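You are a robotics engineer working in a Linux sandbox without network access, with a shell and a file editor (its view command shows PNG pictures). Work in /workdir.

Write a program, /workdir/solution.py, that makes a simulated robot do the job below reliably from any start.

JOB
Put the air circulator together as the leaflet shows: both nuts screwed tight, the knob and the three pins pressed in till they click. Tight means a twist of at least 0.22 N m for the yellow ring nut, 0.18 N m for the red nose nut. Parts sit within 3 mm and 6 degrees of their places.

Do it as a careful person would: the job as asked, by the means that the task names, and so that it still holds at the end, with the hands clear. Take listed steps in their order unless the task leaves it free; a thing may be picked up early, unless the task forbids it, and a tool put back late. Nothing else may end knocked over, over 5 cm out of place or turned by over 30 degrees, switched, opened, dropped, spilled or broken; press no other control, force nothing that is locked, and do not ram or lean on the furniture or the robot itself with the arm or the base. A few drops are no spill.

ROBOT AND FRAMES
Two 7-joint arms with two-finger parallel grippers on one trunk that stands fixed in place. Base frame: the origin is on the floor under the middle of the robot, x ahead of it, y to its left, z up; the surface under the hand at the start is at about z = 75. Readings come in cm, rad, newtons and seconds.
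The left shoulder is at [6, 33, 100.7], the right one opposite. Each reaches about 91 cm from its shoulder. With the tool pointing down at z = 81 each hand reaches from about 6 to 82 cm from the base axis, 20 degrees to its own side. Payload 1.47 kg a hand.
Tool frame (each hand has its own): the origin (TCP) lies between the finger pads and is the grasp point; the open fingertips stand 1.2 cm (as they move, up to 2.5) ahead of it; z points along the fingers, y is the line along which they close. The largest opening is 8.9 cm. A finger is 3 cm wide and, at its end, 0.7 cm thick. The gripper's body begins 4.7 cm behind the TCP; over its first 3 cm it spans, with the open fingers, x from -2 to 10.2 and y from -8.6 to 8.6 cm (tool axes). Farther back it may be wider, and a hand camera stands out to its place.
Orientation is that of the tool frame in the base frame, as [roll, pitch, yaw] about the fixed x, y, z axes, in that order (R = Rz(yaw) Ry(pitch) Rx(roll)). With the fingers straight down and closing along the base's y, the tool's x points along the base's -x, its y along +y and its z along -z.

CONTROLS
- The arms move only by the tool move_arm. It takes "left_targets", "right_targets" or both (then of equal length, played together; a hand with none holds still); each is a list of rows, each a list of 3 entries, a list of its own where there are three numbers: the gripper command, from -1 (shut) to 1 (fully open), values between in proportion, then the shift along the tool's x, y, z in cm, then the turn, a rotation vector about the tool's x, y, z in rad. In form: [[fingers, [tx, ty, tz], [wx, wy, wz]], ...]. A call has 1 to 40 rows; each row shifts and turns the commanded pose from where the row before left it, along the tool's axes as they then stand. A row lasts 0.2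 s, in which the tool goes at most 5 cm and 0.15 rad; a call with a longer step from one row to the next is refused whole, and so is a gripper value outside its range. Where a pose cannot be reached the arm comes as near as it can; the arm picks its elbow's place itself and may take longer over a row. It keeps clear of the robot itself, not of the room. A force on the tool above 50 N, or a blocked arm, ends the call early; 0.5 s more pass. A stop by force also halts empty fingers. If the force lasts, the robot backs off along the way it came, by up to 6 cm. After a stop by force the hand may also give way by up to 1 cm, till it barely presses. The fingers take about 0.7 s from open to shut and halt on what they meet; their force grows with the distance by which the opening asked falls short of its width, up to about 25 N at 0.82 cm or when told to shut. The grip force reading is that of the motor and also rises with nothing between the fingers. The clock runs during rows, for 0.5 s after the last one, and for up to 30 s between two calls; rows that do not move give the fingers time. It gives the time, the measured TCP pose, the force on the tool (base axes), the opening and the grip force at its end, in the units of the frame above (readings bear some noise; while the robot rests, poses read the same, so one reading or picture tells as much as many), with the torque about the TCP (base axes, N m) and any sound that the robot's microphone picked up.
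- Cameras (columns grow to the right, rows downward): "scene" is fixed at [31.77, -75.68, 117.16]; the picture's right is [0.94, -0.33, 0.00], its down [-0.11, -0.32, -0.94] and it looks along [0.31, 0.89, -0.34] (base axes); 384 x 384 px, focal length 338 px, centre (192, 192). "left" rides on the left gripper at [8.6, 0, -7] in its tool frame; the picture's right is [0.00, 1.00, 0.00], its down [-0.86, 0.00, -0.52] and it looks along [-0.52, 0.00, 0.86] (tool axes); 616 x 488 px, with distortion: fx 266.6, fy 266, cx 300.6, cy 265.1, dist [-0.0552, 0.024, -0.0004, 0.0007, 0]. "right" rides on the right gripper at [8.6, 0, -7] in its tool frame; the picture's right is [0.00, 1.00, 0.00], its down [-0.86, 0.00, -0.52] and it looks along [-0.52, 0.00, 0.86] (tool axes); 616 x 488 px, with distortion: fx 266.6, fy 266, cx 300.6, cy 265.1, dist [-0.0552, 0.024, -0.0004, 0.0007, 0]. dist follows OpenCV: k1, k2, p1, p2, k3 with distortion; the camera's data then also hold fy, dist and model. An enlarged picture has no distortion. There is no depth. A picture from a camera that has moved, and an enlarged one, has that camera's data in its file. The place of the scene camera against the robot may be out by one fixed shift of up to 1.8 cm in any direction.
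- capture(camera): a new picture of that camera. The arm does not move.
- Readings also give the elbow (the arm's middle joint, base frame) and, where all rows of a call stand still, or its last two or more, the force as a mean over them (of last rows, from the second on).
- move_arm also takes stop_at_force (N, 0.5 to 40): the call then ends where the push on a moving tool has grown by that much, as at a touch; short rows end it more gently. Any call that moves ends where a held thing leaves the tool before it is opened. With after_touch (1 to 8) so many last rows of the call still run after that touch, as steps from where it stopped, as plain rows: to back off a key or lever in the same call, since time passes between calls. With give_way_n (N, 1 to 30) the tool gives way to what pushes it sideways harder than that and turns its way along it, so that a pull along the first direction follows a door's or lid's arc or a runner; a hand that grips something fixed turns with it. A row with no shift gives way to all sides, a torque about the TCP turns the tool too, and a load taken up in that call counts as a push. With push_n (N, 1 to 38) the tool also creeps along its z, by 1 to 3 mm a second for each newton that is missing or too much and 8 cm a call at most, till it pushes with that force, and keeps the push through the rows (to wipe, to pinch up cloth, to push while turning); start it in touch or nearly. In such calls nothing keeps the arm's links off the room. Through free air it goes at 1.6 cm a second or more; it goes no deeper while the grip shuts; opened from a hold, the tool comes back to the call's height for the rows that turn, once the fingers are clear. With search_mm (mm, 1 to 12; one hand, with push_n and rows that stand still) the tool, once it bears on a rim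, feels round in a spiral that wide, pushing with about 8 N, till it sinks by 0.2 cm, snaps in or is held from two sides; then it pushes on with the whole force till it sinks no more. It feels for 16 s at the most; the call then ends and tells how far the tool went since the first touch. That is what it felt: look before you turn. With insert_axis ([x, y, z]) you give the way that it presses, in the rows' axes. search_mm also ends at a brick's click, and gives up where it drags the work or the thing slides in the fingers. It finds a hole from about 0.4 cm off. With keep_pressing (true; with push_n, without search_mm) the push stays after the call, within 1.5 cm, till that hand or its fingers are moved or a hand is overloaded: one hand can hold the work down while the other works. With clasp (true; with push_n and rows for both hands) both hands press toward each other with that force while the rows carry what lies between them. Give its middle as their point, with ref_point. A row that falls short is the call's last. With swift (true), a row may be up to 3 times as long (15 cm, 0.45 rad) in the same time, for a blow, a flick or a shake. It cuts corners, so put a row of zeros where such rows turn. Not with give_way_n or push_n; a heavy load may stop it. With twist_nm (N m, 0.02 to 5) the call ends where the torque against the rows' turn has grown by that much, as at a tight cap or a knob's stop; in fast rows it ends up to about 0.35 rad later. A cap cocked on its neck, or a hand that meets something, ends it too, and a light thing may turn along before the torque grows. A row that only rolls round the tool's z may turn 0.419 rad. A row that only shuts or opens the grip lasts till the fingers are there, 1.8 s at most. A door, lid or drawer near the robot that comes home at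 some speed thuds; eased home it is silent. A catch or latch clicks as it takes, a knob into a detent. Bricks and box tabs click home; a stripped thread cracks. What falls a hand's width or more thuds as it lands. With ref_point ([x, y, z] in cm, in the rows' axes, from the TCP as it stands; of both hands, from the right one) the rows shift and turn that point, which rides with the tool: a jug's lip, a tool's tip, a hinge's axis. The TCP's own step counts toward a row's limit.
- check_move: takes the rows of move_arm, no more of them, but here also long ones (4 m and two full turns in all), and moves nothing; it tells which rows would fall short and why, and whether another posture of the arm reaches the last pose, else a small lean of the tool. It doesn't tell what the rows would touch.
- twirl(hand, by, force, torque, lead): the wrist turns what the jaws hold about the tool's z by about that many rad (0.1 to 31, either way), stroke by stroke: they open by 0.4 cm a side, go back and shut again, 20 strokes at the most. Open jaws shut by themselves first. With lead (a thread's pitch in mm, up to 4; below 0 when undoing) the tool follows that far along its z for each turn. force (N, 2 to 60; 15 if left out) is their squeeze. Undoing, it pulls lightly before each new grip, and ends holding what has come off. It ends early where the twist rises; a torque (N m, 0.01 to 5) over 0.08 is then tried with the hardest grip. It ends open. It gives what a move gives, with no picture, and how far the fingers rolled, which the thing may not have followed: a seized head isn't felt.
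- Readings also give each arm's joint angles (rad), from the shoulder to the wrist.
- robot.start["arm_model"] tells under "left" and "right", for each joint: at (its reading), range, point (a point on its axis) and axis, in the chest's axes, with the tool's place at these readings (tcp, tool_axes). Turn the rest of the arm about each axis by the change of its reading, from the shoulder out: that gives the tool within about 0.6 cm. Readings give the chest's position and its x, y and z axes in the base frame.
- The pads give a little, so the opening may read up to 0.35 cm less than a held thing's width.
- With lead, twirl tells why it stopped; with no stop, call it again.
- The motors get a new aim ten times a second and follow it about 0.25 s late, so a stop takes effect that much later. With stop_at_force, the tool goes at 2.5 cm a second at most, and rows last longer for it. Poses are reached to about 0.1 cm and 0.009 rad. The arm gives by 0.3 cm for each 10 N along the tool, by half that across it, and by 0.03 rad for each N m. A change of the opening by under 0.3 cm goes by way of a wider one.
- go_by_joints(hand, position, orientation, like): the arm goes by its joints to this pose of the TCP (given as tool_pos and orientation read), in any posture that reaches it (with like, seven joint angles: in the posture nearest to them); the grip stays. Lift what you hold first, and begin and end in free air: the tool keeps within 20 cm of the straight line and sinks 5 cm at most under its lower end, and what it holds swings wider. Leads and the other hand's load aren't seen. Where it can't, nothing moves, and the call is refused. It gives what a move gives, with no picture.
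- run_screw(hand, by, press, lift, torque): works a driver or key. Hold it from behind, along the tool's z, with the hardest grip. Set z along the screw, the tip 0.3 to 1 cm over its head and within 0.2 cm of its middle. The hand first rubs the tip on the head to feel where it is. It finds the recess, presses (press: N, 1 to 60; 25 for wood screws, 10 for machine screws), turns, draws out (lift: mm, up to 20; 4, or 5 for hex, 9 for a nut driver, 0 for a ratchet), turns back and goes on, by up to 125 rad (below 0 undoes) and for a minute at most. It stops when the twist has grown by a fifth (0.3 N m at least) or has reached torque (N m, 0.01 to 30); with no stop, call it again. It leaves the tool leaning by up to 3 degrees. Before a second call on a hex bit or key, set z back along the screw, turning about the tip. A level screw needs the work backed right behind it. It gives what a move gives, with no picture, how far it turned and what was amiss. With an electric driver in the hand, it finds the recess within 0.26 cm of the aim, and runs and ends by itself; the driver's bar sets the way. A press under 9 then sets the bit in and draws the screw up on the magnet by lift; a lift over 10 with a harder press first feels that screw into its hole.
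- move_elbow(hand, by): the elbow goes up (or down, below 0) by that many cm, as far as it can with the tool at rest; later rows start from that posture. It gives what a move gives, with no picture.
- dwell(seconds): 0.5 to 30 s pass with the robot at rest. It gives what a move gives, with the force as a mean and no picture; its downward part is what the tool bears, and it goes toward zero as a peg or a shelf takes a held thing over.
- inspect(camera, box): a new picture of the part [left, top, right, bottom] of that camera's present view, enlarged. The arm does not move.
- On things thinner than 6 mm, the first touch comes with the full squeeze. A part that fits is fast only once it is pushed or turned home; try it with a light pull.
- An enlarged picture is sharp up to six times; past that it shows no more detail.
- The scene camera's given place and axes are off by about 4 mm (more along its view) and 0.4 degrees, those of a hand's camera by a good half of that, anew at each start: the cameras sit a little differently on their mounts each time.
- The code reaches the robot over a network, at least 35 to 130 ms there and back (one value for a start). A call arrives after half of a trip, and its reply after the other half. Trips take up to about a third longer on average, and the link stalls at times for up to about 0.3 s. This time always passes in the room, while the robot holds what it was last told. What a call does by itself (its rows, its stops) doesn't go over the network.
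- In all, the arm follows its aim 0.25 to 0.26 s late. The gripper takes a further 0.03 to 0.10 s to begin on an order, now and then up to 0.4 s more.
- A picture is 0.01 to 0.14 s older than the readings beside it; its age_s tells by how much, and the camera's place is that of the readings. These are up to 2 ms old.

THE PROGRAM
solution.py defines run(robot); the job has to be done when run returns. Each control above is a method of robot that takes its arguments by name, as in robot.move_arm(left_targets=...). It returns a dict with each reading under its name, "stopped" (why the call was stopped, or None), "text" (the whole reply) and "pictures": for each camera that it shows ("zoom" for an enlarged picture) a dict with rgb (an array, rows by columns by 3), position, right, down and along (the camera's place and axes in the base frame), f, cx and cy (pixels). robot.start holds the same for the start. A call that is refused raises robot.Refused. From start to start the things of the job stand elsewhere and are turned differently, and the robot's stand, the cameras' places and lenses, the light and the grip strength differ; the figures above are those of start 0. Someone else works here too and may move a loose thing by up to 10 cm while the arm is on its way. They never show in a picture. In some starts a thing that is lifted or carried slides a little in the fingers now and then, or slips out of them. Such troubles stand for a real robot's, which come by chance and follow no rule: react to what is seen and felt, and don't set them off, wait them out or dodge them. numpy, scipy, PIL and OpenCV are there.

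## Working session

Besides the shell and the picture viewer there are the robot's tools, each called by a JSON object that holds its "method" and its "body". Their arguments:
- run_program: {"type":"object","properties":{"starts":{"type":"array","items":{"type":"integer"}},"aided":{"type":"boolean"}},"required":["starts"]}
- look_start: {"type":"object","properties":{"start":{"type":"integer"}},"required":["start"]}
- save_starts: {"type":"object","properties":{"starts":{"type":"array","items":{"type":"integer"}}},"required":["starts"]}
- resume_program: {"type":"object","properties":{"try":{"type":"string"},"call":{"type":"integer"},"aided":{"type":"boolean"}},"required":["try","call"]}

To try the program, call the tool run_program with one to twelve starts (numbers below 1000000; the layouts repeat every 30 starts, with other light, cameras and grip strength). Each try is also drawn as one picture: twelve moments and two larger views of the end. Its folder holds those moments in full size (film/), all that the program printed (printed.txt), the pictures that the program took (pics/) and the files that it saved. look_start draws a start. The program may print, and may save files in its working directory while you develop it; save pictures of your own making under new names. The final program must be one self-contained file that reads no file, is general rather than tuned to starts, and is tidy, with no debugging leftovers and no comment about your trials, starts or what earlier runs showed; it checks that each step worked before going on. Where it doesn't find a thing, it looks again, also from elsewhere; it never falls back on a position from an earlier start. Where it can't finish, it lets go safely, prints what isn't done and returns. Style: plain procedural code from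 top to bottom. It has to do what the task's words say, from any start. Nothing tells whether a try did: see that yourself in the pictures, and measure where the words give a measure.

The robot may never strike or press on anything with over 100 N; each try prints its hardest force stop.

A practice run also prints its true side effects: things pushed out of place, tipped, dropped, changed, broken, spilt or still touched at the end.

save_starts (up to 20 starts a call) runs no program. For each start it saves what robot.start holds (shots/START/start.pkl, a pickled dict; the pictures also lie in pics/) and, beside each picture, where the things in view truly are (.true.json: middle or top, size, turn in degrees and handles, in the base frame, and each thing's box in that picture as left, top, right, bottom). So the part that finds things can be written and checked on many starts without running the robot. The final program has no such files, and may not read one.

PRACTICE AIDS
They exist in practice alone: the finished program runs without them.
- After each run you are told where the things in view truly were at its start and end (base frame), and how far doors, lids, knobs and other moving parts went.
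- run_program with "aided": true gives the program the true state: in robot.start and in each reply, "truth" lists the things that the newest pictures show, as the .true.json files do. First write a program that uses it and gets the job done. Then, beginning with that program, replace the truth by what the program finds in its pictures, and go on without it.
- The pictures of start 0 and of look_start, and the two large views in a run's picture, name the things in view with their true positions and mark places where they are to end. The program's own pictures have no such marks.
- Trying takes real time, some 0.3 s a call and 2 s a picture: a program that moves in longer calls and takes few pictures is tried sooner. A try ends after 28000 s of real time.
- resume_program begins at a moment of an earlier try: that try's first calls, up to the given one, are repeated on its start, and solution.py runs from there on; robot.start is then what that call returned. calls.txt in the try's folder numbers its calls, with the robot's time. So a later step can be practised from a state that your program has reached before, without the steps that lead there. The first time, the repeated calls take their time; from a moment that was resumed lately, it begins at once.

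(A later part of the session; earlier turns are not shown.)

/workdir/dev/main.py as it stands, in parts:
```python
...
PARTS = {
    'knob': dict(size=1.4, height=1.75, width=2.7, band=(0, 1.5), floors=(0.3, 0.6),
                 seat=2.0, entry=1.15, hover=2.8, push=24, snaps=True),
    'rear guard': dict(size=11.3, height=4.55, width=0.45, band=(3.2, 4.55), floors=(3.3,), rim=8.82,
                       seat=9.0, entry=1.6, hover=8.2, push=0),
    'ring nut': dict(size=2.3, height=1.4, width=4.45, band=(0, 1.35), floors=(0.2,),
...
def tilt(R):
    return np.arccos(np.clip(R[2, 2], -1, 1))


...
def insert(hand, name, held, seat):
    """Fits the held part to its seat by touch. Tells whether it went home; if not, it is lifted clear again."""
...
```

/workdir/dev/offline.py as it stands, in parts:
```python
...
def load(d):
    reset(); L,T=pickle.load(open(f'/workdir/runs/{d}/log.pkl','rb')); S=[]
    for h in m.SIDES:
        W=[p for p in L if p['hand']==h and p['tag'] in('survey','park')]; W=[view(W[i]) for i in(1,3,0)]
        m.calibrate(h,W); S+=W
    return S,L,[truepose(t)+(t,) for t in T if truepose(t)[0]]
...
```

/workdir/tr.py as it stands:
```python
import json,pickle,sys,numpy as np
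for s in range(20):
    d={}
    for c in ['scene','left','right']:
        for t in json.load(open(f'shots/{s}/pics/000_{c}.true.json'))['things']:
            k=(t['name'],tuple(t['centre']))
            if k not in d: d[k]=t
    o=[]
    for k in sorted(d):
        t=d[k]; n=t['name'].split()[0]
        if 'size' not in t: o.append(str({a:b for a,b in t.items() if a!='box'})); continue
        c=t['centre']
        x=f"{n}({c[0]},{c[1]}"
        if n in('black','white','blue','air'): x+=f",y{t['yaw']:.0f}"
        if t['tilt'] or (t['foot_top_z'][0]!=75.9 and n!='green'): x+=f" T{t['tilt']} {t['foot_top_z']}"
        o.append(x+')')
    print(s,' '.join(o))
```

View /workdir/runs/020_start16/film.png

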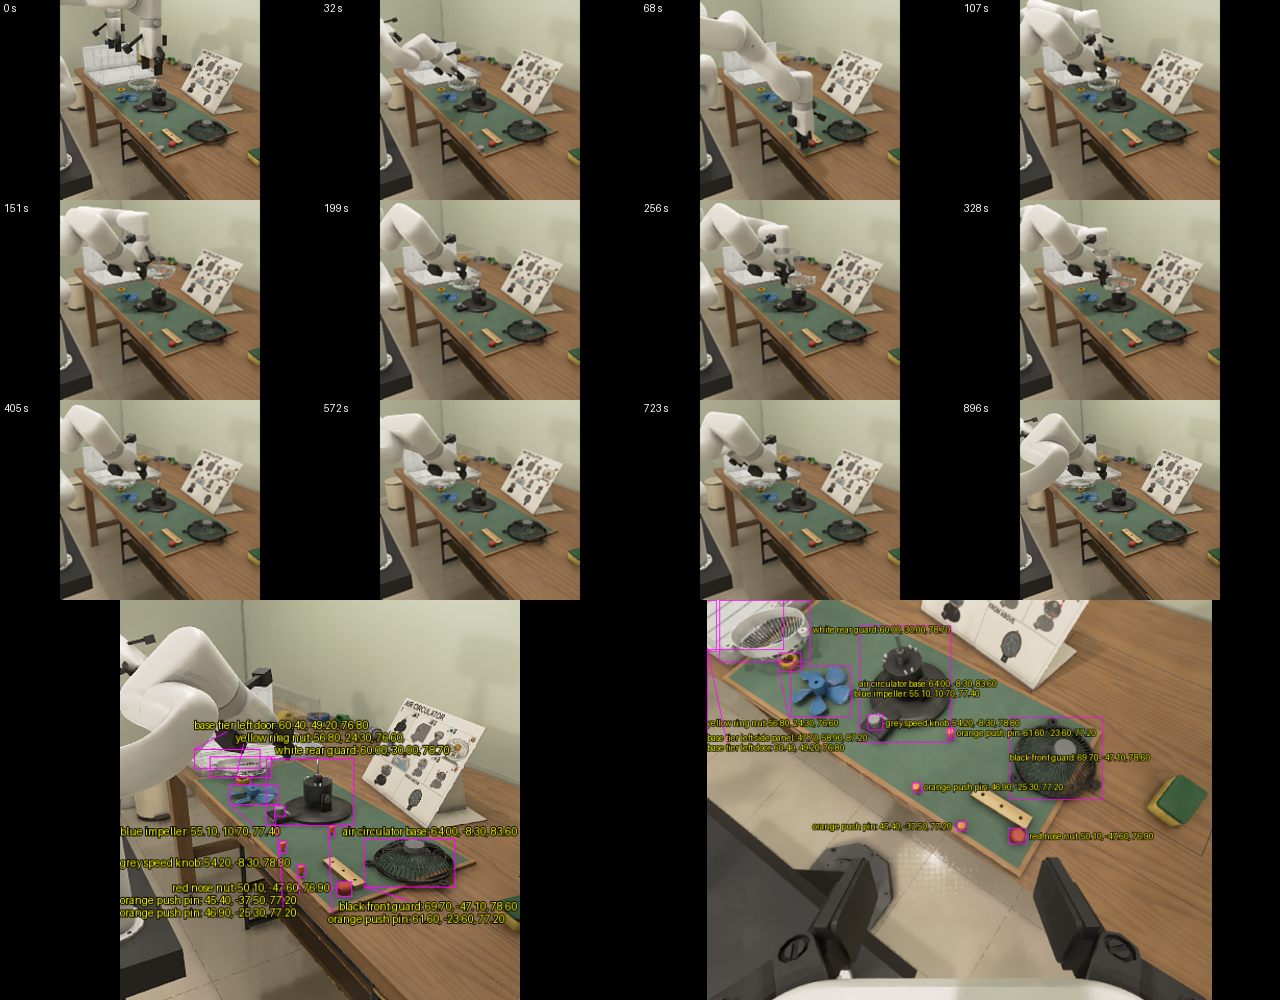

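```bash
cd /workdir && dev/lg 020_start16 | sed -n '61,100p' | cut -c1-250
```

```text
 155 301.8 plan rear guard L+0 grip [-8.65 1.8 5.78] roll -0.8>-1.2 stretch 54>59
 157 311.6 fit#23 pick_up rear guard score 0.50 [72.93 21.18 75.62] moved [0.16 0.21 0.02] tilt 0.1 yaw 45.0 | err [0.01 0.26 -0.28] yaw 45 tilt 0
 163 318.5 < pick_up [-0.39 -8.82 5.89]
 165 322.1 fit#24 measure_in_hand rear guard score 0.52 [65.97 -8.64 92.77] moved [-0.2 -0.45 0.05] tilt 1.0 yaw 0.1 | err [0.1 0.1 0.17] yaw -3 tilt 1
 168 328.2 move_ l 6 stop=3 [57.76 -6.04 90.72] F [0.9 1.5 1.] w 0.21 J-2.0,-0.8,2.3,1.3,0.6,1.3,-1.5 STOP6: TOUCH
 171 333.6 fit#25 measure_in_hand rear guard score 0.51 [66.17 -8.34 92.85] moved [-0.04 -0. 0.09] tilt 0.1 yaw 0.2 | err [0.07 0.13 0.05] yaw -2 tilt 0
 178 342.1 move_ l 6 stop=3 [57.77 -6.18 91.74] F [0.4 0.4 0.4] w 0.21 J-1.9,-0.9,2.2,1.2,0.6,1.3,-1.5 STOP3: TOUCH
 181 347.0 fit#26 measure_in_hand rear guard score 0.48 [66.2 -8.23 92.83] moved [0.02 0.04 0.07] tilt 0.7 yaw 0.7 | err [0.12 0.11 0.13] yaw -2 tilt 1
 184 352.4 move_ l 6 stop=3 [57.68 -6.18 91.57] F [0.4 -0.1 -1.] w 0.21 J-1.9,-0.9,2.2,1.2,0.7,1.3,-1.5 STOP4: TOUCH
 185 356.4 < insert False
 185 356.4 > set_down left rear guard [-0.39 -8.82 5.89] [73. 21.25 75.6]
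 187 359.8 fit#27 measure_in_hand rear guard score 0.51 [73.38 21.05 79.04] moved [0.3 -0.32 0.19] tilt 0.3 yaw 59.8 | err [0.01 0.16 -0.06] yaw 56 tilt 0
 190 363.7 move_ l 6 stop=2 [66.7 15.1 81.29] F [0.5 0.2 -0.5] w 0.21 J-2.2,-1.0,2.1,1.4,0.9,1.2,-1.0 STOP3: TOUCH
 192 367.4 < set_down None
 193 371.8 move_ l 19 [35.83 42.17 108.] F [0.2 0. 0.2] w 2.27 J-1.1,-0.8,0.1,2.6,0.9,1.5,-1.7 heard: thud
 200 379.9 fit#28 inspect_seat rear guard score 0.11 [66.26 -8.38 84.53] moved [-0.01 -0.07 -0.07] tilt 0.2 yaw 0.5 | err [6.99 -37.54 10.03] yaw 49 tilt 9
 200 379.9 < inspect_seat (None, False)
 203 384.1 chart imp:54/10=1.07 rea:59/29=0.60,74/-47=0.25 fro:70/-46=0.89,87/-1=0.43,85/-27=0.25 rin: nos:50/-48=0.93,49/-44=0.24 pin:62/-24=0.80,45/-38=0.71,47/-26=0.64,45/-40=0.30,47/-28=0.20
 207 395.1 fit#29 measure_part rear guard score 0.31 [59.26 29.04 75.55] moved [0.08 0.05 -0.05] tilt 3.3 yaw 49.4 | err [-0.02 0. 1.05] yaw 49 tilt 9
 212 419.5 fit#30 measure_part rear guard score 0.13 [73.58 -46.98 75.67] moved [-0.09 -0.11 0.07] tilt 0.9 yaw 28.3 | err [14.27 -76.14 1.17] yaw 49 tilt 9
 233 458.1 chart imp:55/10=1.06 rea:59/29=0.52,72/-49=0.16 fro:70/-46=0.88,86/-19=0.21 rin: nos:50/-48=0.96 pin:61/-24=0.82,47/-26=0.80,45/-38=0.78
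 237 472.0 fit#31 measure_part rear guard score 0.28 [58.88 29.07 76.11] moved [-0.2 -0.06 0.51] tilt 1.6 yaw 40.2 | err [-0.33 -0.1 1.61] yaw 49 tilt 9
 242 495.5 fit#32 measure_part rear guard score 0.14 [72.63 -49.35 75.64] moved [0.14 -0.19 0.04] tilt 0.6 yaw 1.2 | err [13.33 -78.51 1.14] yaw 49 tilt 9
 248 509.2 fit#33 inspect_seat rear guard score 0.11 [66.25 -8.41 84.69] moved [-0.02 -0.1 0.09] tilt 0.7 yaw 0.9 | err [6.94 -37.58 10.19] yaw 49 tilt 9
 248 509.2 < inspect_seat (None, False)
 251 513.8 chart imp:54/10=1.07 rea:59/29=0.60,74/-47=0.22 fro:70/-46=0.88,87/-1=0.40,84/-27=0.26 rin:56/23=0.16 nos:50/-48=0.93,49/-44=0.22 pin:62/-24=0.76,45/-38=0.74,47/-25=0.69,45/-40=0.31,47/-28=0.21
 255 525.1 fit#34 measure_part rear guard score 0.32 [59.2 29.04 75.66] moved [0.06 0.06 0.06] tilt 3.8 yaw 48.7 | err [-0.04 0.02 1.16] yaw 49 tilt 9
 261 547.1 fit#35 measure_part rear guard score 0.13 [73.89 -46.6 75.66] moved [0.17 0.27 0.06] tilt 0.7 yaw 50.6 | err [14.62 -75.79 1.16] yaw 49 tilt 9
 282 584.6 chart imp:55/10=1.06 rea:59/29=0.52,72/-49=0.17 fro:70/-46=0.88,86/-13=0.19 rin: nos:50/-48=0.96 pin:62/-24=0.81,45/-38=0.80,47/-26=0.79
 286 599.0 fit#36 measure_part rear guard score 0.27 [59.24 28.96 75.61] moved [0.15 -0.18 0.01] tilt 1.5 yaw 50.4 | err [-0.04 -0.15 1.11] yaw 49 tilt 9
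 292 620.1 fit#37 measure_part rear guard score 0.14 [72.82 -49.61 75.74] moved [0.33 -0.37 0.14] tilt 0.5 yaw -11.3 | err [13.52 -78.78 1.24] yaw 49 tilt 9
 298 633.5 fit#38 inspect_seat rear guard score 0.09 [66.24 -8.37 84.58] moved [-0.03 -0.06 -0.02] tilt 0.5 yaw 0.5 | err [6.96 -37.56 10.08] yaw 49 tilt 9
 298 633.5 < inspect_seat (None, False)
 301 638.0 chart imp:54/10=1.07 rea:59/29=0.58,74/-47=0.24 fro:70/-46=0.89,87/-1=0.43,84/-27=0.25 rin:56/23=0.15 nos:50/-48=0.94,49/-44=0.20 pin:61/-24=0.80,47/-26=0.75,45/-38=0.75,45/-40=0.28,62/-26=0.15
 305 649.9 fit#39 measure_part rear guard score 0.32 [59.27 29.05 75.5] moved [0.14 0.04 -0.1] tilt 3.4 yaw 49.0 | err [-0.01 0.02 1.] yaw 49 tilt 9
 310 675.5 fit#40 measure_part rear guard score 0.13 [73.84 -46.64 75.48] moved [0.13 0.27 -0.12] tilt 0.9 yaw -49.9 | err [14.55 -75.85 0.98] yaw 49 tilt 9
 331 712.4 chart imp:55/10=1.05 rea:59/29=0.52,73/-49=0.17 fro:70/-46=0.89,85/-22=0.19,88/-1=0.17 rin: nos:50/-48=0.96 pin:45/-38=0.81,47/-26=0.80,62/-24=0.79
 335 726.8 fit#41 measure_part rear guard score 0.28 [58.86 29.11 76.05] moved [-0.23 -0.01 0.45] tilt 1.8 yaw 39.9 | err [-0.35 -0.07 1.55] yaw 49 tilt 9
 340 751.6 fit#42 measure_part rear guard score 0.15 [72.76 -49.32 75.48] moved [0.25 -0.07 -0.12] tilt 0.4 yaw 47.4 | err [13.46 -78.5 0.98] yaw 49 tilt 9
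 346 762.9 fit#43 inspect_seat rear guard score 0.10 [66.26 -8.43 84.64] moved [-0.01 -0.12 0.04] tilt 0.4 yaw 0.3 | err [6.97 -37.59 10.14] yaw 49 tilt 9
```

```bash
cd /workdir && dev/lg 020_start16 155 195 | grep -v "stop=5"; for s in 0 7 13; do dev/lg 020_start$s | grep -E "fit#|=====|plan|SHORT|twirl|heard|< insert|< pick_up None" | grep -v -E "measure_part|pick_up [a-z]" | sed -E 's/moved \[[^]]*\] //; s/J[-0-9.,]+ //' | cut -c1-190 > /tmp/l$s.txt; done; cat /tmp/l7.txt
```

```text
 155 301.8 fit#22 measure_part rear guard score 0.79 [72.77 20.97 75.87] moved [0.67 -0.15 0.27] tilt 0.5 yaw 44.9 | err [-0.13 0.05 -0.03] yaw 45 tilt 0
 155 301.8 < find_part [72.77 20.97 75.6]
 155 301.8 plan rear guard L+0 grip [-8.65 1.8 5.78] roll -0.8>-1.2 stretch 54>59
 155 301.8 > pick_up left rear guard [72.77 20.97 75.6] [-8.65 1.8 5.78]
 156 311.6 move_ l 11 [65.35 16.19 84.95] F [0.3 -0.1 1.] w 2.27 J-2.2,-0.9,2.1,1.5,0.8,1.2,-1.2 
 157 311.6 fit#23 pick_up rear guard score 0.50 [72.93 21.18 75.62] moved [0.16 0.21 0.02] tilt 0.1 yaw 45.0 | err [0.01 0.26 -0.28] yaw 45 tilt 0
 162 317.2 move_ l 1 [65.57 16.42 81.41] F [-1.3 0.9 1.] w 0.22 J-2.2,-0.9,2.2,1.5,0.8,1.1,-1.2 
 163 318.5 move_ l 4 stop=9 [65.49 16.47 82.9] F [-0.5 -0.2 -0.1] w 0.21 J-2.2,-0.9,2.2,1.5,0.8,1.2,-1.2 
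 163 318.5 < pick_up [-0.39 -8.82 5.89]
 163 318.5 > insert left rear guard [-0.39 -8.82 5.89] [66.27 -8.31 84.6]
 164 322.1 move_ l 15 [57.52 -6.35 98.59] F [0.9 -0.3 -0.4] w 0.21 J-2.0,-0.8,2.2,1.0,0.6,1.5,-1.4 
 165 322.1 fit#24 measure_in_hand rear guard score 0.52 [65.97 -8.64 92.77] moved [-0.2 -0.45 0.05] tilt 1.0 yaw 0.1 | err [0.1 0.1 0.17] yaw -3 tilt 1
 168 328.2 move_ l 6 stop=3 [57.76 -6.04 90.72] F [0.9 1.5 1.] w 0.21 J-2.0,-0.8,2.3,1.3,0.6,1.3,-1.5 STOP6: TOUCH
 169 332.8 move_ l 20 stop=12 [57.82 -6.08 98.39] F [0.2 0.1 -0.4] w 0.21 J-2.0,-0.8,2.2,1.1,0.6,1.5,-1.4 
 170 333.6 move_ l 1 [57.66 -6.13 98.45] F [-0.5 -0.2 -0.9] w 0.21 J-2.0,-0.8,2.2,1.1,0.6,1.5,-1.4 
 171 333.6 fit#25 measure_in_hand rear guard score 0.51 [66.17 -8.34 92.85] moved [-0.04 -0. 0.09] tilt 0.1 yaw 0.2 | err [0.07 0.13 0.05] yaw -2 tilt 0
 178 342.1 move_ l 6 stop=3 [57.77 -6.18 91.74] F [0.4 0.4 0.4] w 0.21 J-1.9,-0.9,2.2,1.2,0.6,1.3,-1.5 STOP3: TOUCH
 179 346.1 move_ l 17 stop=12 [57.91 -6.3 98.34] F [0.9 -1. -0.8] w 0.21 J-2.0,-0.8,2.2,1.0,0.6,1.5,-1.4 
 180 347.0 move_ l 1 [57.68 -6.14 98.41] F [-0.5 -0.5 0.5] w 0.21 J-2.0,-0.8,2.2,1.0,0.6,1.5,-1.4 
 181 347.0 fit#26 measure_in_hand rear guard score 0.48 [66.2 -8.23 92.83] moved [0.02 0.04 0.07] tilt 0.7 yaw 0.7 | err [0.12 0.11 0.13] yaw -2 tilt 1
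 184 352.4 move_ l 6 stop=3 [57.68 -6.18 91.57] F [0.4 -0.1 -1.] w 0.21 J-1.9,-0.9,2.2,1.2,0.7,1.3,-1.5 STOP4: TOUCH
 185 356.4 move_ l 17 stop=12 [57.75 -6.09 98.37] F [0.1 0.4 -0.6] w 0.21 J-2.0,-0.8,2.2,1.1,0.7,1.5,-1.5 
 185 356.4 < insert False
 185 356.4 > set_down left rear guard [-0.39 -8.82 5.89] [73. 21.25 75.6]
 186 359.8 move_ l 13 [67.06 14.88 84.7] F [0.4 0.7 0.1] w 0.21 J-2.2,-1.0,2.1,1.4,0.9,1.3,-0.9 
 187 359.8 fit#27 measure_in_hand rear guard score 0.51 [73.38 21.05 79.04] moved [0.3 -0.32 0.19] tilt 0.3 yaw 59.8 | err [0.01 0.16 -0.06] yaw 56 tilt 0
 190 363.7 move_ l 6 stop=2 [66.7 15.1 81.29] F [0.5 0.2 -0.5] w 0.21 J-2.2,-1.0,2.1,1.4,0.9,1.2,-1.0 STOP3: TOUCH
 191 364.7 move_ l 1 [66.7 15.04 81.34] F [0.9 -0.9 -0.5] w 2.27 J-2.2,-1.0,2.1,1.4,0.9,1.2,-1.0 
 192 367.4 move_ l 11 stop=12 [66.8 15.06 85.32] F [-0.1 -0.2 -1.6] w 2.27 J-2.2,-1.0,2.1,1.4,0.9,1.3,-0.9 
 192 367.4 < set_down None
 192 367.4 > inspect_seat rear guard 0 True
 193 371.8 move_ l 19 [35.83 42.17 108.] F [0.2 0. 0.2] w 2.27 J-1.1,-0.8,0.1,2.6,0.9,1.5,-1.7 heard: thud
 194 373.1 move_ l 1 [35.84 42.15 108.01] F [0.3 0.2 0.4] w 8.87 J-1.1,-0.8,0.1,2.6,0.9,1.5,-1.7 
 195 377.6 move_ r 18 [64.13 -8.63 102.43] F [0.2 -0.4 0.3] w 8.89 J-1.9,-1.0,1.5,1.3,1.1,1.6,-0.2 
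 18 38.8 fit#1 track_fan base score 0.50 [66.39 6.89 75.79] tilt 0.0 yaw 0.0 | err [-0.11 0.09 -0.11] yaw 0 tilt 0
 18 38.8 ===== knob 0
 25 57.4 plan knob R+0 grip [0.9 0. 3.11] roll -0.2>0.1 stretch 34>56
 32 71.5 fit#4 measure_in_hand knob score 0.72 [54.18 6.96 80.83] tilt 0.4 yaw -135.0 | err [-0.02 0.05 0.03] yaw -32 tilt 0
 36 78.3 move_ r 5 push=24 sear=4 [54.88 7.49 80.44] F [-0.7 -0.6 0.5] w 2.66 STOP5: it sank and bears again, or is held from two sides the right went: [0.06, -0.02, -0.41] heard
 36 78.3 < insert True
 47 103.1 fit#5 track_fan base score 0.64 [66.5 6.9 75.75] tilt 0.0 yaw -0.3 | err [-0. 0.1 -0.15] yaw 0 tilt 0
 47 103.1 fit#6 inspect_seat knob score 0.69 [54.31 7.02 77.81] tilt 3.0 yaw -0.3 | err [-0.03 0.1 -0.09] yaw -31 tilt 0
 47 103.1 ===== knob ok R+0 
 47 103.1 ===== rear guard 0
 54 118.7 plan rear guard L+0 grip [-8.82 0. 5.78] roll -1.6>-1.1 stretch 49>52
 62 140.3 fit#9 measure_in_hand rear guard score 0.64 [66.45 6.78 92.88] tilt 0.6 yaw -0.5 | err [0.15 -0.04 -0.12] yaw 0 tilt 0
 67 148.8 < insert True
 75 169.3 fit#10 inspect_seat rear guard score 0.53 [66.36 6.93 84.81] tilt 0.2 yaw -0.6 | err [-0.03 0.12 -0.09] yaw -1 tilt 0
 75 169.3 fit#11 track_fan rear guard score 0.54 [66.61 6.79 84.8] tilt 0.0 yaw -0.6 | err [0.21 -0.03 -0.1] yaw -1 tilt 0
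 75 169.3 fit#12 track_fan shaft score 0.33 [66.57 6.69 75.77] tilt 0.0 yaw -0.3 | err [0.07 -0.11 -0.13] yaw 0 tilt 0
 75 169.3 ===== rear ok L+0 
 75 169.3 ===== ring nut 0
 82 186.3 plan ring nut L+0 grip [0. 0. 2.56] roll 0.9>0.1 stretch 42>60
 89 206.8 fit#16 measure_in_hand ring nut score 0.82 [66.57 6.85 92.59] tilt 1.7 yaw 164.9 | err [-0.01 0.04 -0.01] yaw -21 tilt 1
 92 217.1 < insert True
 96 224.3 fit#17 tighten ring nut score 0.81 [66.52 6.85 85.94] tilt 0.3 yaw -0.3 | err [0.12 0.05 0.04] yaw -38 tilt 0
 104 295.5 twirl l 0 torq=0.33 [66.48 6.79 88.] F [0.1 0.1 0.2] w 6.39 fingers rolled: 18.85 strokes: 7
 108 359.2 twirl l 0 torq=0.33 [66.44 6.82 87.76] F [-0.6 -0.3 0.3] w 6.4 fingers rolled: 15.533 strokes: 6
 111 394.2 twirl l 0 torq=0.33 [66.49 6.81 87.72] F [-0.2 0.7 -0.1] w 6.38 the twist at the wrist rose to the torque asked for fingers rolled: 3.211 strokes: 4
 121 410.2 fit#18 track_fan rear guard score 0.52 [66.62 6.78 84.79] tilt 0.1 yaw -0.5 | err [0.22 -0.02 -0.11] yaw 0 tilt 0
 121 410.2 fit#19 track_fan shaft score 0.31 [66.51 6.86 75.75] tilt 0.0 yaw -0.2 | err [0.01 0.06 -0.15] yaw 0 tilt 0
 121 410.2 fit#20 inspect_seat ring nut score 0.55 [66.61 6.76 85.24] tilt 0.6 yaw -0.2 | err [0.1 -0.04 0.04] yaw -58 tilt 0
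 121 410.2 ===== ring ok L+0 
 121 410.2 ===== impeller 0
 128 428.1 plan impeller L+0 grip [0. 0. 4.2] roll 0.1>-0.1 stretch 42>60
 130 432.9 < pick_up None
 138 448.6 plan impeller L+0 grip [0. 0. 4.2] roll 0.0>-0.1 stretch 50>60
 146 463.1 fit#25 measure_in_hand impeller score 0.66 [66.46 6.72 92.86] tilt 0.7 yaw 149.8 | err [-0.05 0.1 -0.14] yaw -32 tilt 1
 150 472.4 < insert True
 160 490.4 fit#26 track_fan rear guard score 0.42 [66.63 6.8 84.8] tilt 0.1 yaw -0.5 | err [0.23 -0. -0.1] yaw 0 tilt 0
 160 490.4 fit#27 track_fan shaft score 0.32 [66.57 6.69 75.75] tilt 0.0 yaw -0.2 | err [0.07 -0.11 -0.15] yaw 0 tilt 0
 160 490.4 fit#28 inspect_seat impeller score 0.41 [66.58 6.85 87.14] tilt 1.2 yaw -0.2 | err [0.26 -0.11 0.04] yaw -32 tilt 0
 160 490.4 ===== impel ok L+0 x2
 160 490.4 ===== nose nut 0
 167 509.0 plan nose nut R+30 grip [-0.26 -0.15 3.21] roll 0.1>-0.1 stretch 44>54
 175 522.5 fit#31 measure_in_hand nose nut score 0.72 [66.48 6.85 92.85] tilt 3.1 yaw -150.0 | err [-0.08 -0.13 -0.15] yaw 151 tilt 0
 184 533.1 < insert True
 190 547.1 fit#32 tighten nose nut score 0.74 [66.46 6.9 90.8] tilt 4.0 yaw -0.1 | err [0.02 0.08 -0.] yaw 150 tilt 0
 196 614.8 twirl l 0 torq=0.3 [66.47 6.82 93.18] F [0. -0.2 0.] w 4.37 fingers rolled: 18.85 strokes: 7
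 198 675.4 twirl l 0 torq=0.3 [66.46 6.82 92.93] F [0.5 0.5 0.8] w 4.37 fingers rolled: 15.708 strokes: 6
 201 710.0 twirl l 0 torq=0.3 [66.47 6.81 92.94] F [0.8 -0.5 0.8] w 4.3 the twist at the wrist rose to the torque asked for fingers rolled: 3.211 strokes: 4
 204 718.3 move_ l 27 [62.6 2.91 98.38] F [-0.7 0.8 -0.3] w 8.87 left SHORT: row 20 (row 20: joint 1 at its end (1 is at the shoulder); short by 0.6 cm and 0.087 rad)
 205 719.4 move_ l 11 [62.58 2.91 98.51] F [-0.2 -0.3 0.1] w 8.87 left SHORT: row 2 (row 2: joint 1 at its end (1 is at the shoulder); short by 0.5 cm and 0.052 rad)
 215 742.3 fit#33 track_fan rear guard score 0.42 [66.64 6.82 84.8] tilt 0.1 yaw -0.5 | err [0.24 -0.1 -0.1] yaw -1 tilt 0
 215 742.3 fit#34 track_fan shaft score 0.05 [66.63 6.82 75.75] tilt 0.0 yaw -0.2 | err [0.13 0.02 -0.15] yaw 0 tilt 0
 215 742.3 fit#35 inspect_seat nose nut score 0.50 [66.62 6.68 89.97] tilt 0.8 yaw -0.2 | err [0.12 -0.1 -0.13] yaw 137 tilt 0
 215 742.3 ===== nose ok R+30 
 215 742.3 ===== front guard 0
 222 760.1 plan front guard R+22 grip [0.04 -0.15 6.87] roll -0.7>0.2 stretch 52>59
 229 777.0 fit#38 measure_in_hand front guard score 0.66 [66.72 6.71 91.74] tilt 0.3 yaw 118.9 | err [0.03 -0.02 -0.06] yaw -1 tilt 0
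 235 783.7 < insert True
 243 799.2 fit#39 inspect_seat front guard score 0.76 [66.77 6.92 89.06] tilt 0.1 yaw -0.7 | err [0.16 0.12 -0.04] yaw 0 tilt 0
 243 799.2 fit#40 track_fan front guard score 0.76 [66.77 6.92 89.06] tilt 0.1 yaw -0.7 | err [0.17 0.12 -0.04] yaw 0 tilt 0
 243 799.2 ===== front ok R+22 
 243 799.2 ===== pin 0
 250 815.3 plan pin L+0 grip [-0.64 0.64 4.12] roll -0.2>-0.8 stretch 45>53
 258 830.6 fit#43 measure_in_hand pin score 0.79 [61.87 15.96 91.57] tilt 0.6 yaw 120.3 | err [-0.03 0.17 -0.23] yaw 80 tilt 2
 262 840.8 < insert True
 270 850.8 fit#44 track_fan front guard score 0.72 [66.46 7.01 89.04] tilt 0.1 yaw -0.6 | err [0.06 0.11 -0.06] yaw 0 tilt 0
 270 850.8 fit#45 inspect_seat pin score 0.79 [61.56 15.76 88.74] tilt 2.4 yaw 0.0 | err [-0.01 0.11 0.14] yaw 78 tilt 1
 270 850.8 ===== pin ok L+0 
 270 850.8 ===== pin 1
 278 871.3 plan pin L+22 grip [0.07 -0.07 4.5] roll -0.0>0.4 stretch 49>61
 288 893.9 fit#48 measure_in_hand pin score 0.84 [76.53 6.9 91.43] tilt 4.2 yaw -179.8 | err [-0.17 0.1 -0.27] yaw 237 tilt 1
 293 902.3 move_ l 5 push=18 sear=4 [76.98 6.76 93.] F [0.2 0.4 -0.7] w 1.61 STOP5: it sank and bears again, or is held from two sides the left went: [-0.05, -0.02, -0.58] heard: 
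 293 902.3 < insert True
 301 919.6 fit#49 track_fan front guard score 0.45 [66.37 6.96 89.03] tilt 0.1 yaw -0.6 | err [-0.04 0.05 -0.07] yaw 0 tilt 0
 301 919.6 fit#50 inspect_seat pin score 0.49 [76.56 6.88 88.65] tilt 0.7 yaw 0.0 | err [-0.05 0.06 -0.05] yaw 238 tilt 2
 301 919.6 ===== pin ok L+22 
 301 919.6 ===== pin 2
 308 937.0 plan pin R+0 grip [-0.78 -0.45 4.12] roll 0.2>0.5 stretch 45>58
 316 952.6 fit#53 measure_in_hand pin score 0.79 [61.19 -1.84 91.72] tilt 4.7 yaw -120.0 | err [-0.17 -0.22 -0.28] yaw 0 tilt 2
 320 960.4 < insert True
 330 976.9 fit#54 track_fan front guard score 0.64 [66.56 7.03 89.04] tilt 0.1 yaw -0.5 | err [0.06 0.1 -0.06] yaw -1 tilt 0
 330 976.9 fit#55 inspect_seat pin score 0.85 [61.45 -1.74 88.87] tilt 3.7 yaw -0.0 | err [0.08 0.14 0.17] yaw 0 tilt 2
 330 976.9 ===== pin ok R+0 
```

```bash
cd /workdir && python3 - <<'EOF'
import re
for s in (7,16):
  for h in 'l':
    last=None; o=[]
    for l in open(f'runs/020_start{s}/log.txt'):
        mm=re.match(r'\s*(\d+)\s+\S+\s+(move_|go_by) %s \d+ .*?\[(.*?)\].*J(\S+)'%h,l)
        if mm:
            J=[float(x) for x in mm[4].split(',')]; p=[round(float(x)) for x in mm[3].split()]
            if last is None or max(abs(a-b) for a,b in zip(J[:3],last[:3]))>.35 or mm[2]=='go_by':
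                o.append('%s%s(%d,%d,%d) %.1f,%.1f,%.1f'%(mm[1],'GO' if mm[2]=='go_by' else '',*p,*J[:3])); last=J
    print(s,h,' | '.join(o[:48]))
EOF
python3 tr.py 2>/dev/null | head -3 | cut -c1-300; python3 - <<'EOF'
import glob,json,collections
c=collections.Counter()
for p in glob.glob('/workdir/shots/*/pics/*scene.true.json'):
    d=json.load(open(p)); d=d if isinstance(d,list) else d.get('things',d)
    for t in d:
        if 'circulator base' in t['name']: c[tuple(t['foot_top_z'])]+=1
print(c)
EOF
```

```text
7 l 1GO(36,42,108) -0.8,-0.8,-0.0 | 3(50,32,105) -1.0,-0.8,0.8 | 5(48,8,104) -0.7,-1.1,1.2 | 7(36,42,108) -0.6,-0.8,-0.2 | 15(64,17,96) -0.1,0.5,0.2 | 17(54,1,96) 0.9,0.3,-0.1 | 19(36,42,108) 0.7,-1.6,-0.8 | 42(52,6,96) 0.7,-0.0,-0.1 | 45(63,6,100) 0.5,0.6,-0.0 | 48(36,42,108) 0.0,-1.1,-0.6 | 51(70,37,98) 0.2,0.5,-0.3 | 53(59,36,94) 0.2,-0.0,-0.3 | 55(62,37,85) 0.2,0.5,-0.3 | 61(58,7,99) 0.6,0.4,-0.1 | 70(59,2,99) 1.2,0.4,-0.5 | 73(67,16,99) -0.0,0.6,0.1 | 76(36,42,108) -0.4,-0.9,-0.3 | 79(55,37,89) -0.5,0.2,0.4 | 88(67,7,96) 0.1,0.8,0.6 | 112(66,7,88) 0.3,0.8,0.1 | 114(67,16,99) -0.3,0.6,0.5 | 118(59,1,99) 0.7,0.4,0.0 | 122(36,42,108) 0.6,-1.5,-0.8 | 125(56,25,95) 1.3,0.3,-1.2 | 127(46,19,92) 2.3,1.0,-1.7 | 129(55,26,84) 1.1,0.5,-1.0 | 131(36,42,108) 0.6,-1.6,-0.8 | 135(64,30,95) 2.3,-0.7,-2.0 | 137(53,26,92) 2.1,0.6,-1.8 | 139(63,31,83) 0.6,0.6,-0.7 | 153(67,16,99) 0.1,0.6,-0.1 | 157(59,1,99) 1.4,0.5,-0.8 | 161(36,42,108) 0.8,-1.8,-0.8 | 189(67,7,96) 3.1,-1.0,-2.1 | 197(67,7,93) 3.0,-1.2,-1.6 | 206(36,42,108) 1.0,-2.0,-0.7 | 207GO(36,42,108) -0.8,-0.8,-0.0 | 208(60,0,99) -1.6,-1.4,1.4 | 212(65,16,99) -2.3,-0.6,2.0 | 216(36,42,108) -1.4,-0.9,0.3 | 240(59,12,99) -1.4,-1.0,1.3 | 242(65,8,103) -2.0,-1.0,1.6 | 244(36,42,108) -1.4,-0.9,0.3 | 247(48,2,89) -1.4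,-1.3,1.4 | 249(41,-2,85) -0.8,-1.0,1.8 | 251(49,2,83) -1.8,-0.5,2.4 | 257(61,17,96) -2.2,-0.5,2.3 | 265(58,11,99) -1.7,0.1,2.1
16 l 1GO(36,42,108) -0.8,-0.8,-0.0 | 3(50,32,105) -1.0,-0.8,0.8 | 5(48,8,104) -0.7,-1.1,1.2 | 7(36,42,108) -0.6,-0.8,-0.2 | 50(70,22,98) -0.3,0.6,0.6 | 52(58,21,94) -0.4,-0.0,0.5 | 54(62,22,85) -0.4,0.6,0.7 | 60(57,-8,99) 0.3,0.8,0.7 | 77(67,15,84) -0.1,0.7,0.5 | 84(36,42,108) -0.6,-0.9,-0.2 | 95(72,21,98) -0.2,0.6,0.6 | 97(60,21,94) -0.3,0.1,0.5 | 99(67,15,85) -0.2,0.8,0.7 | 106(57,-9,98) 0.3,0.9,0.8 | 135(67,15,85) -0.1,0.8,0.6 | 141(36,42,108) -0.7,-0.8,-0.1 | 152(60,23,94) -1.5,-0.4,1.7 | 154(72,21,98) -2.3,-0.9,2.0 | 175(58,-6,92) -1.9,-0.8,2.2 | 193(36,42,108) -1.1,-0.8,0.1 | 204(48,24,94) -1.0,-1.5,1.4 | 206(61,28,98) -2.0,-0.9,1.6 | 208(36,42,108) -1.3,-0.9,0.3 | 214(50,32,105) -1.4,-1.2,0.9 | 216(48,8,104) -0.9,-1.6,1.1 | 218(60,24,104) -1.8,-0.8,1.4 | 220(52,4,104) -1.8,-1.8,0.7 | 222(36,42,108) -1.5,-0.9,0.4 | 234(61,28,98) -2.0,-1.0,1.5 | 236(48,24,94) -0.8,-0.9,1.3 | 238(36,42,108) -0.3,-0.9,-0.3 | 252(50,22,94) -1.0,-1.1,1.4 | 254(62,28,98) -2.2,-0.5,2.0 | 256(36,42,108) -2.6,1.5,2.3 | 257GO(36,42,108) -0.8,-0.8,-0.0 | 263(50,32,105) -1.0,-0.8,0.8 | 265(48,8,104) -0.7,-1.1,1.2 | 267(60,24,104) -1.1,0.1,1.2 | 269(52,4,104) -1.4,-1.1,1.4 | 271(36,42,108) -0.5,-0.9,-0.3 | 283(48,24,94) -0.9,-1.0,1.4 | 285(61,28,98) -2.1,-0.5,2.0 | 287(36,42,108) -2.6,1.5,2.3 | 288GO(36,42,108) -0.8,-0.8,-0.0 | 302(50,22,94) -1.1,-1.5,1.4 | 304(62,28,98) -2.1,-0.8,1.7 | 306(36,42,108) -1.2,-0.9,0.2 | 312(50,32,105) -1.3,-1.1,0.9
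0 air(64.6,11.0,y-90) black(72.5,-19.0,y-90) blue(50.9,34.2,y-71) green(64.0,11.0) grey(58.2,-13.4) orange(48.8,-4.8) orange(57.5,-21.7) orange(59.2,-30.7) red(50.1,-18.0) white(72.3,34.2,y-88) yellow(47.8,49.5)
1 air(64.6,6.0,y-90) black(69.2,-23.2,y-86) blue(55.8,25.0,y-90) green(64.0,6.0) grey(49.6,-35.7) orange(49.0,-9.3) orange(50.0,-5.0) orange(63.0,-7.9) red(61.6,-39.3 T21 [74.9, 78.0]) white(72.5,36.0,y-90) yellow(45.4,39.2)
2 air(69.6,11.0,y-90) black(76.6,-22.3,y85) blue(60.8,30.0,y-90) green(69.0,11.0) grey(52.3,-4.2) orange(51.4,11.1) orange(51.8,1.3) orange(60.1,-30.9) red(62.6,-4.5) white(77.5,41.0,y-90) yellow(59.9,43.2)
Counter({(75.9, 91.4): 20})
```

```bash
cd /workdir && cat > dev/stats.py <<'EOF'
import sys,glob,pickle,collections; sys.path.insert(0,'/workdir/dev')
import numpy as np, main as m
np.set_printoptions(precision=2,suppress=True,linewidth=200)
G=collections.defaultdict(list)
def err(name,pose,tr):
    p,R=pose; h=m.PARTS[name]['height']/2 if name in m.PARTS else 0
    return np.r_[p+h*R[:,2]*[1,1,0]-tr[1],np.degrees(m.tilt(R))-tr[3]]
for pat in sys.argv[1:]:
  for p in sorted(glob.glob('/workdir/runs/%s/fits/*.pkl'%pat)):
    f=pickle.load(open(p,'rb'))
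    if f['truth'] is None or f['result'][1]<.3: continue
    a,b=err(f['name'],f['start'],f['truth']),err(f['name'],f['result'][0],f['truth'])
    if f['name']=='impeller' : pass
    if np.linalg.norm(b[:2])<1: G[f['who'],f['name']].append(np.r_[a,b,f['result'][1]])
for k in sorted(G):
    a=np.array(G[k]); rms=lambda x:np.sqrt((x**2).mean())
    print('%-15s %-11s n%2d prior xy %.2f z %+.2f±%.2f t %.1f | fit xy %.2f (max %.2f) mean %+.2f %+.2f z %+.2f±%.2f t %.1f | score %.2f min %.2f'%(*k,len(a),rms(np.hypot(a[:,0],a[:,1])),a[:,2].mean(),a[:,2].std(),rms(a[:,3]),rms(np.hypot(a[:,4],a[:,5])),np.hypot(a[:,4],a[:,5]).max(),a[:,4].mean(),a[:,5].mean(),a[:,6].mean(),a[:,6].std(),rms(a[:,7]),a[:,8].mean(),a[:,8].min()))
EOF
python3 dev/stats.py 020_start0 020_start7 020_start13; grep -h "36\..*4[12]\..*J-\?0\.[012]," runs/020_start*/log.txt | sed 's/.*move_//' | head -8; grep -h -E "twirl|=====.*(ok|FAIL)|SHORT|heard: (pop|thud|crack)" /tmp/l0.txt /tmp/l13.txt | cut -c1-170 | grep -v "ok [LR]+0 $"
```

```text
inspect_seat    front guard n 3 prior xy 0.07 z -0.08±0.03 t 0.0 | fit xy 0.15 (max 0.20) mean -0.00 +0.02 z -0.04±0.01 t 0.2 | score 0.74 min 0.72
inspect_seat    impeller    n 3 prior xy 0.21 z -0.11±0.05 t 0.0 | fit xy 0.18 (max 0.28) mean +0.12 -0.06 z -0.01±0.03 t 1.2 | score 0.56 min 0.41
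inspect_seat    knob        n 3 prior xy 0.06 z -0.11±0.05 t 0.0 | fit xy 0.08 (max 0.10) mean -0.06 +0.04 z -0.01±0.07 t 2.2 | score 0.68 min 0.58
inspect_seat    nose nut    n 3 prior xy 0.10 z -0.11±0.05 t 0.0 | fit xy 0.09 (max 0.16) mean +0.02 -0.04 z -0.04±0.07 t 1.2 | score 0.61 min 0.50
inspect_seat    pin         n 9 prior xy 0.17 z -0.03±0.06 t 1.6 | fit xy 0.10 (max 0.18) mean -0.04 +0.02 z +0.09±0.07 t 1.1 | score 0.74 min 0.49
inspect_seat    rear guard  n 3 prior xy 0.11 z -0.11±0.05 t 0.0 | fit xy 0.11 (max 0.13) mean -0.02 +0.03 z -0.07±0.03 t 0.3 | score 0.72 min 0.53
inspect_seat    ring nut    n 3 prior xy 0.11 z -0.11±0.05 t 0.0 | fit xy 0.10 (max 0.12) mean -0.01 -0.03 z -0.01±0.04 t 1.6 | score 0.67 min 0.55
measure_in_hand front guard n 3 prior xy 0.06 z -0.05±0.08 t 0.2 | fit xy 0.06 (max 0.08) mean +0.00 -0.01 z -0.01±0.06 t 0.3 | score 0.66 min 0.62
measure_in_hand impeller    n 3 prior xy 0.11 z -0.02±0.06 t 0.5 | fit xy 0.09 (max 0.11) mean +0.03 +0.02 z -0.04±0.08 t 0.9 | score 0.59 min 0.50
measure_in_hand knob        n 3 prior xy 0.09 z -0.06±0.04 t 0.3 | fit xy 0.05 (max 0.06) mean -0.04 +0.02 z -0.00±0.05 t 0.7 | score 0.75 min 0.72
measure_in_hand nose nut    n 3 prior xy 0.16 z -0.09±0.03 t 1.2 | fit xy 0.14 (max 0.19) mean -0.10 -0.04 z -0.06±0.07 t 1.8 | score 0.79 min 0.72
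measure_in_hand pin         n 9 prior xy 0.11 z -0.07±0.07 t 1.7 | fit xy 0.25 (max 0.32) mean -0.16 -0.01 z -0.27±0.06 t 2.8 | score 0.80 min 0.75
measure_in_hand rear guard  n 3 prior xy 0.10 z -0.02±0.03 t 0.3 | fit xy 0.10 (max 0.15) mean +0.05 -0.01 z -0.08±0.04 t 0.5 | score 0.61 min 0.58
measure_in_hand ring nut    n 3 prior xy 0.06 z -0.16±0.42 t 0.7 | fit xy 0.07 (max 0.10) mean -0.04 +0.01 z -0.05±0.03 t 0.5 | score 0.82 min 0.78
measure_part    front guard n 3 prior xy 0.18 z -0.11±0.05 t 0.0 | fit xy 0.13 (max 0.19) mean +0.04 -0.06 z -0.10±0.03 t 0.2 | score 0.77 min 0.70
measure_part    impeller    n 4 prior xy 0.70 z -0.12±0.05 t 0.0 | fit xy 0.11 (max 0.16) mean +0.07 +0.05 z -0.08±0.11 t 1.3 | score 0.82 min 0.79
measure_part    knob        n 3 prior xy 0.11 z -0.09±0.02 t 0.0 | fit xy 0.06 (max 0.07) mean -0.03 -0.03 z -0.03±0.04 t 0.6 | score 0.69 min 0.57
measure_part    nose nut    n 4 prior xy 0.28 z -0.29±0.32 t 0.0 | fit xy 0.07 (max 0.09) mean -0.05 -0.04 z +0.04±0.03 t 1.5 | score 0.60 min 0.51
measure_part    pin         n 9 prior xy 0.12 z -0.11±0.05 t 0.0 | fit xy 0.07 (max 0.13) mean -0.02 -0.01 z +0.00±0.06 t 1.8 | score 0.76 min 0.62
measure_part    rear guard  n 3 prior xy 0.67 z -0.11±0.05 t 0.0 | fit xy 0.07 (max 0.10) mean -0.04 +0.01 z -0.05±0.03 t 0.2 | score 0.81 min 0.79
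measure_part    ring nut    n 4 prior xy 0.17 z -0.29±0.33 t 0.0 | fit xy 0.12 (max 0.18) mean +0.01 +0.01 z +0.08±0.06 t 0.9 | score 0.67 min 0.53
pick_up         front guard n 3 prior xy 0.13 z -0.11±0.05 t 0.0 | fit xy 0.10 (max 0.12) mean +0.05 -0.02 z -0.09±0.03 t 0.1 | score 0.76 min 0.67
pick_up         impeller    n 3 prior xy 0.15 z -0.11±0.05 t 0.0 | fit xy 0.09 (max 0.12) mean +0.07 +0.02 z -0.09±0.04 t 0.1 | score 0.69 min 0.68
pick_up         knob        n 3 prior xy 0.07 z -0.09±0.02 t 0.0 | fit xy 0.05 (max 0.07) mean -0.04 -0.01 z -0.07±0.02 t 0.0 | score 0.77 min 0.74
pick_up         nose nut    n 3 prior xy 0.08 z -0.11±0.05 t 0.0 | fit xy 0.12 (max 0.17) mean -0.11 -0.03 z -0.09±0.04 t 0.1 | score 0.75 min 0.74
pick_up         pin         n 9 prior xy 0.08 z -0.11±0.05 t 0.0 | fit xy 0.13 (max 0.20) mean -0.09 +0.03 z -0.09±0.04 t 0.0 | score 0.80 min 0.79
pick_up         rear guard  n 3 prior xy 0.07 z -0.11±0.05 t 0.0 | fit xy 0.08 (max 0.13) mean +0.02 -0.01 z -0.09±0.04 t 0.1 | score 0.81 min 0.80
pick_up         ring nut    n 3 prior xy 0.10 z +0.00±0.13 t 0.6 | fit xy 0.11 (max 0.11) mean -0.07 +0.05 z +0.01±0.11 t 0.6 | score 0.79 min 0.75
tighten         nose nut    n 3 prior xy 0.11 z -0.11±0.05 t 0.0 | fit xy 0.09 (max 0.11) mean -0.05 +0.02 z -0.01±0.05 t 2.3 | score 0.77 min 0.74
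tighten         ring nut    n 3 prior xy 0.15 z -0.11±0.05 t 0.0 | fit xy 0.09 (max 0.13) mean +0.02 -0.01 z +0.07±0.03 t 0.3 | score 0.80 min 0.78
track_fan       base        n 6 prior xy 0.11 z -0.04±0.05 t 0.0 | fit xy 0.10 (max 0.14) mean -0.07 +0.02 z -0.10±0.04 t 0.0 | score 0.60 min 0.50
track_fan       front guard n12 prior xy 0.15 z -0.05±0.02 t 0.1 | fit xy 0.11 (max 0.21) mean -0.02 +0.04 z -0.06±0.02 t 0.1 | score 0.66 min 0.45
track_fan       rear guard  n12 prior xy 0.14 z -0.07±0.04 t 0.1 | fit xy 0.15 (max 0.26) mean +0.05 +0.00 z -0.08±0.03 t 0.1 | score 0.63 min 0.42
track_fan       shaft       n 9 prior xy 0.11 z -0.11±0.05 t 0.0 | fit xy 0.10 (max 0.13) mean -0.04 -0.01 z -0.09±0.05 t 0.0 | score 0.38 min 0.31
 l 15  [ 36.01  42.   108.3 ] F [0.8 0.1 0.1] w 8.88 J-0.2,-0.9,-0.4,2.6,0.5,1.1,-1.3 
 r 27  [ 36.16 -42.   108.26] F [-0.1  0.4 -0.5] w 8.89 J0.0,-1.1,-0.6,2.6,0.2,1.0,-1.0 
 r 27  [ 36.06 -41.91 108.18] F [ 0.2  0.1 -0.6] w 8.88 J0.1,-1.1,-0.6,2.7,0.1,1.0,-1.0 
 r 17  [ 36.08 -41.83 107.94] F [-0.2  0.1 -0.9] w 8.89 J-0.2,-1.0,-0.4,2.7,0.4,1.0,-1.2 
 r 17  [ 36.07 -41.8  107.99] F [ 0.1 -1.2  0.2] w 8.89 J-0.2,-1.0,-0.4,2.6,0.4,1.1,-1.3 
 107 282.1 twirl l 0 torq=0.33 [67.07 10.95 88.08] F [-0.5 -0.5 -1.] w 6.33 fingers rolled: 18.85 strokes: 7
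 109 343.8 twirl l 0 torq=0.33 [66.96 10.96 88.02] F [-0.2 -0.3 0.2] w 6.33 fingers rolled: 15.533 strokes: 6
 111 377.7 twirl l 0 torq=0.33 [67.04 10.98 88.02] F [0.3 -0.3 0.4] w 6.4 the twist at the wrist rose to the torque asked for fingers rolled: 3.211 strokes: 4
 182 568.9 twirl l 0 torq=0.3 [67.07 11.01 93.31] F [0.4 0.2 0.] w 4.25 fingers rolled: 17.977 strokes: 7
 184 629.2 twirl l 0 torq=0.3 [67. 11. 93.09] F [-0.4 0.3 0.6] w 4.25 fingers rolled: 15.882 strokes: 6
 187 664.0 twirl l 0 torq=0.3 [67.09 11.04 93.06] F [-0.6 -0.4 0.] w 4.23 the twist at the wrist rose to the torque asked for fingers rolled: 3.752 strokes: 4
 224 731.7 ===== front ok R+30 
 284 843.8 ===== pin ok L+22 
 105 284.6 twirl l 0 torq=0.33 [66.6 4.5 88.12] F [-0.1 0.3 0.7] w 6.35 fingers rolled: 18.326 strokes: 7
 107 346.6 twirl l 0 torq=0.33 [66.61 4.49 87.96] F [0.2 0.2 0.] w 6.35 fingers rolled: 16.057 strokes: 6
 109 380.7 twirl l 0 torq=0.33 [66.66 4.47 87.95] F [-1. 0.1 -0.1] w 6.35 the twist at the wrist rose to the torque asked for fingers rolled: 3.316 strokes: 4
 175 563.7 twirl l 0 torq=0.3 [66.6 4.47 93.31] F [-0.5 0. 0.5] w 4.21 fingers rolled: 18.675 strokes: 7
 178 624.7 twirl l 0 torq=0.3 [66.61 4.49 92.98] F [0.7 0.2 0.1] w 4.21 fingers rolled: 15.708 strokes: 6
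 179 657.1 twirl l 0 torq=0.3 [66.61 4.48 93.] F [0.3 0.4 0.4] w 4.25 the twist at the wrist rose to the torque asked for fingers rolled: 3.211 strokes: 4
 189 673.2 ===== nose ok R+15 
 215 737.4 ===== front ok R+22 
 279 867.0 ===== pin ok L+22 
```

```bash
cd /workdir && python3 dev/fits.py 020_start7 43 48 53 12 27 28 26 
```

```text
(no output)
```

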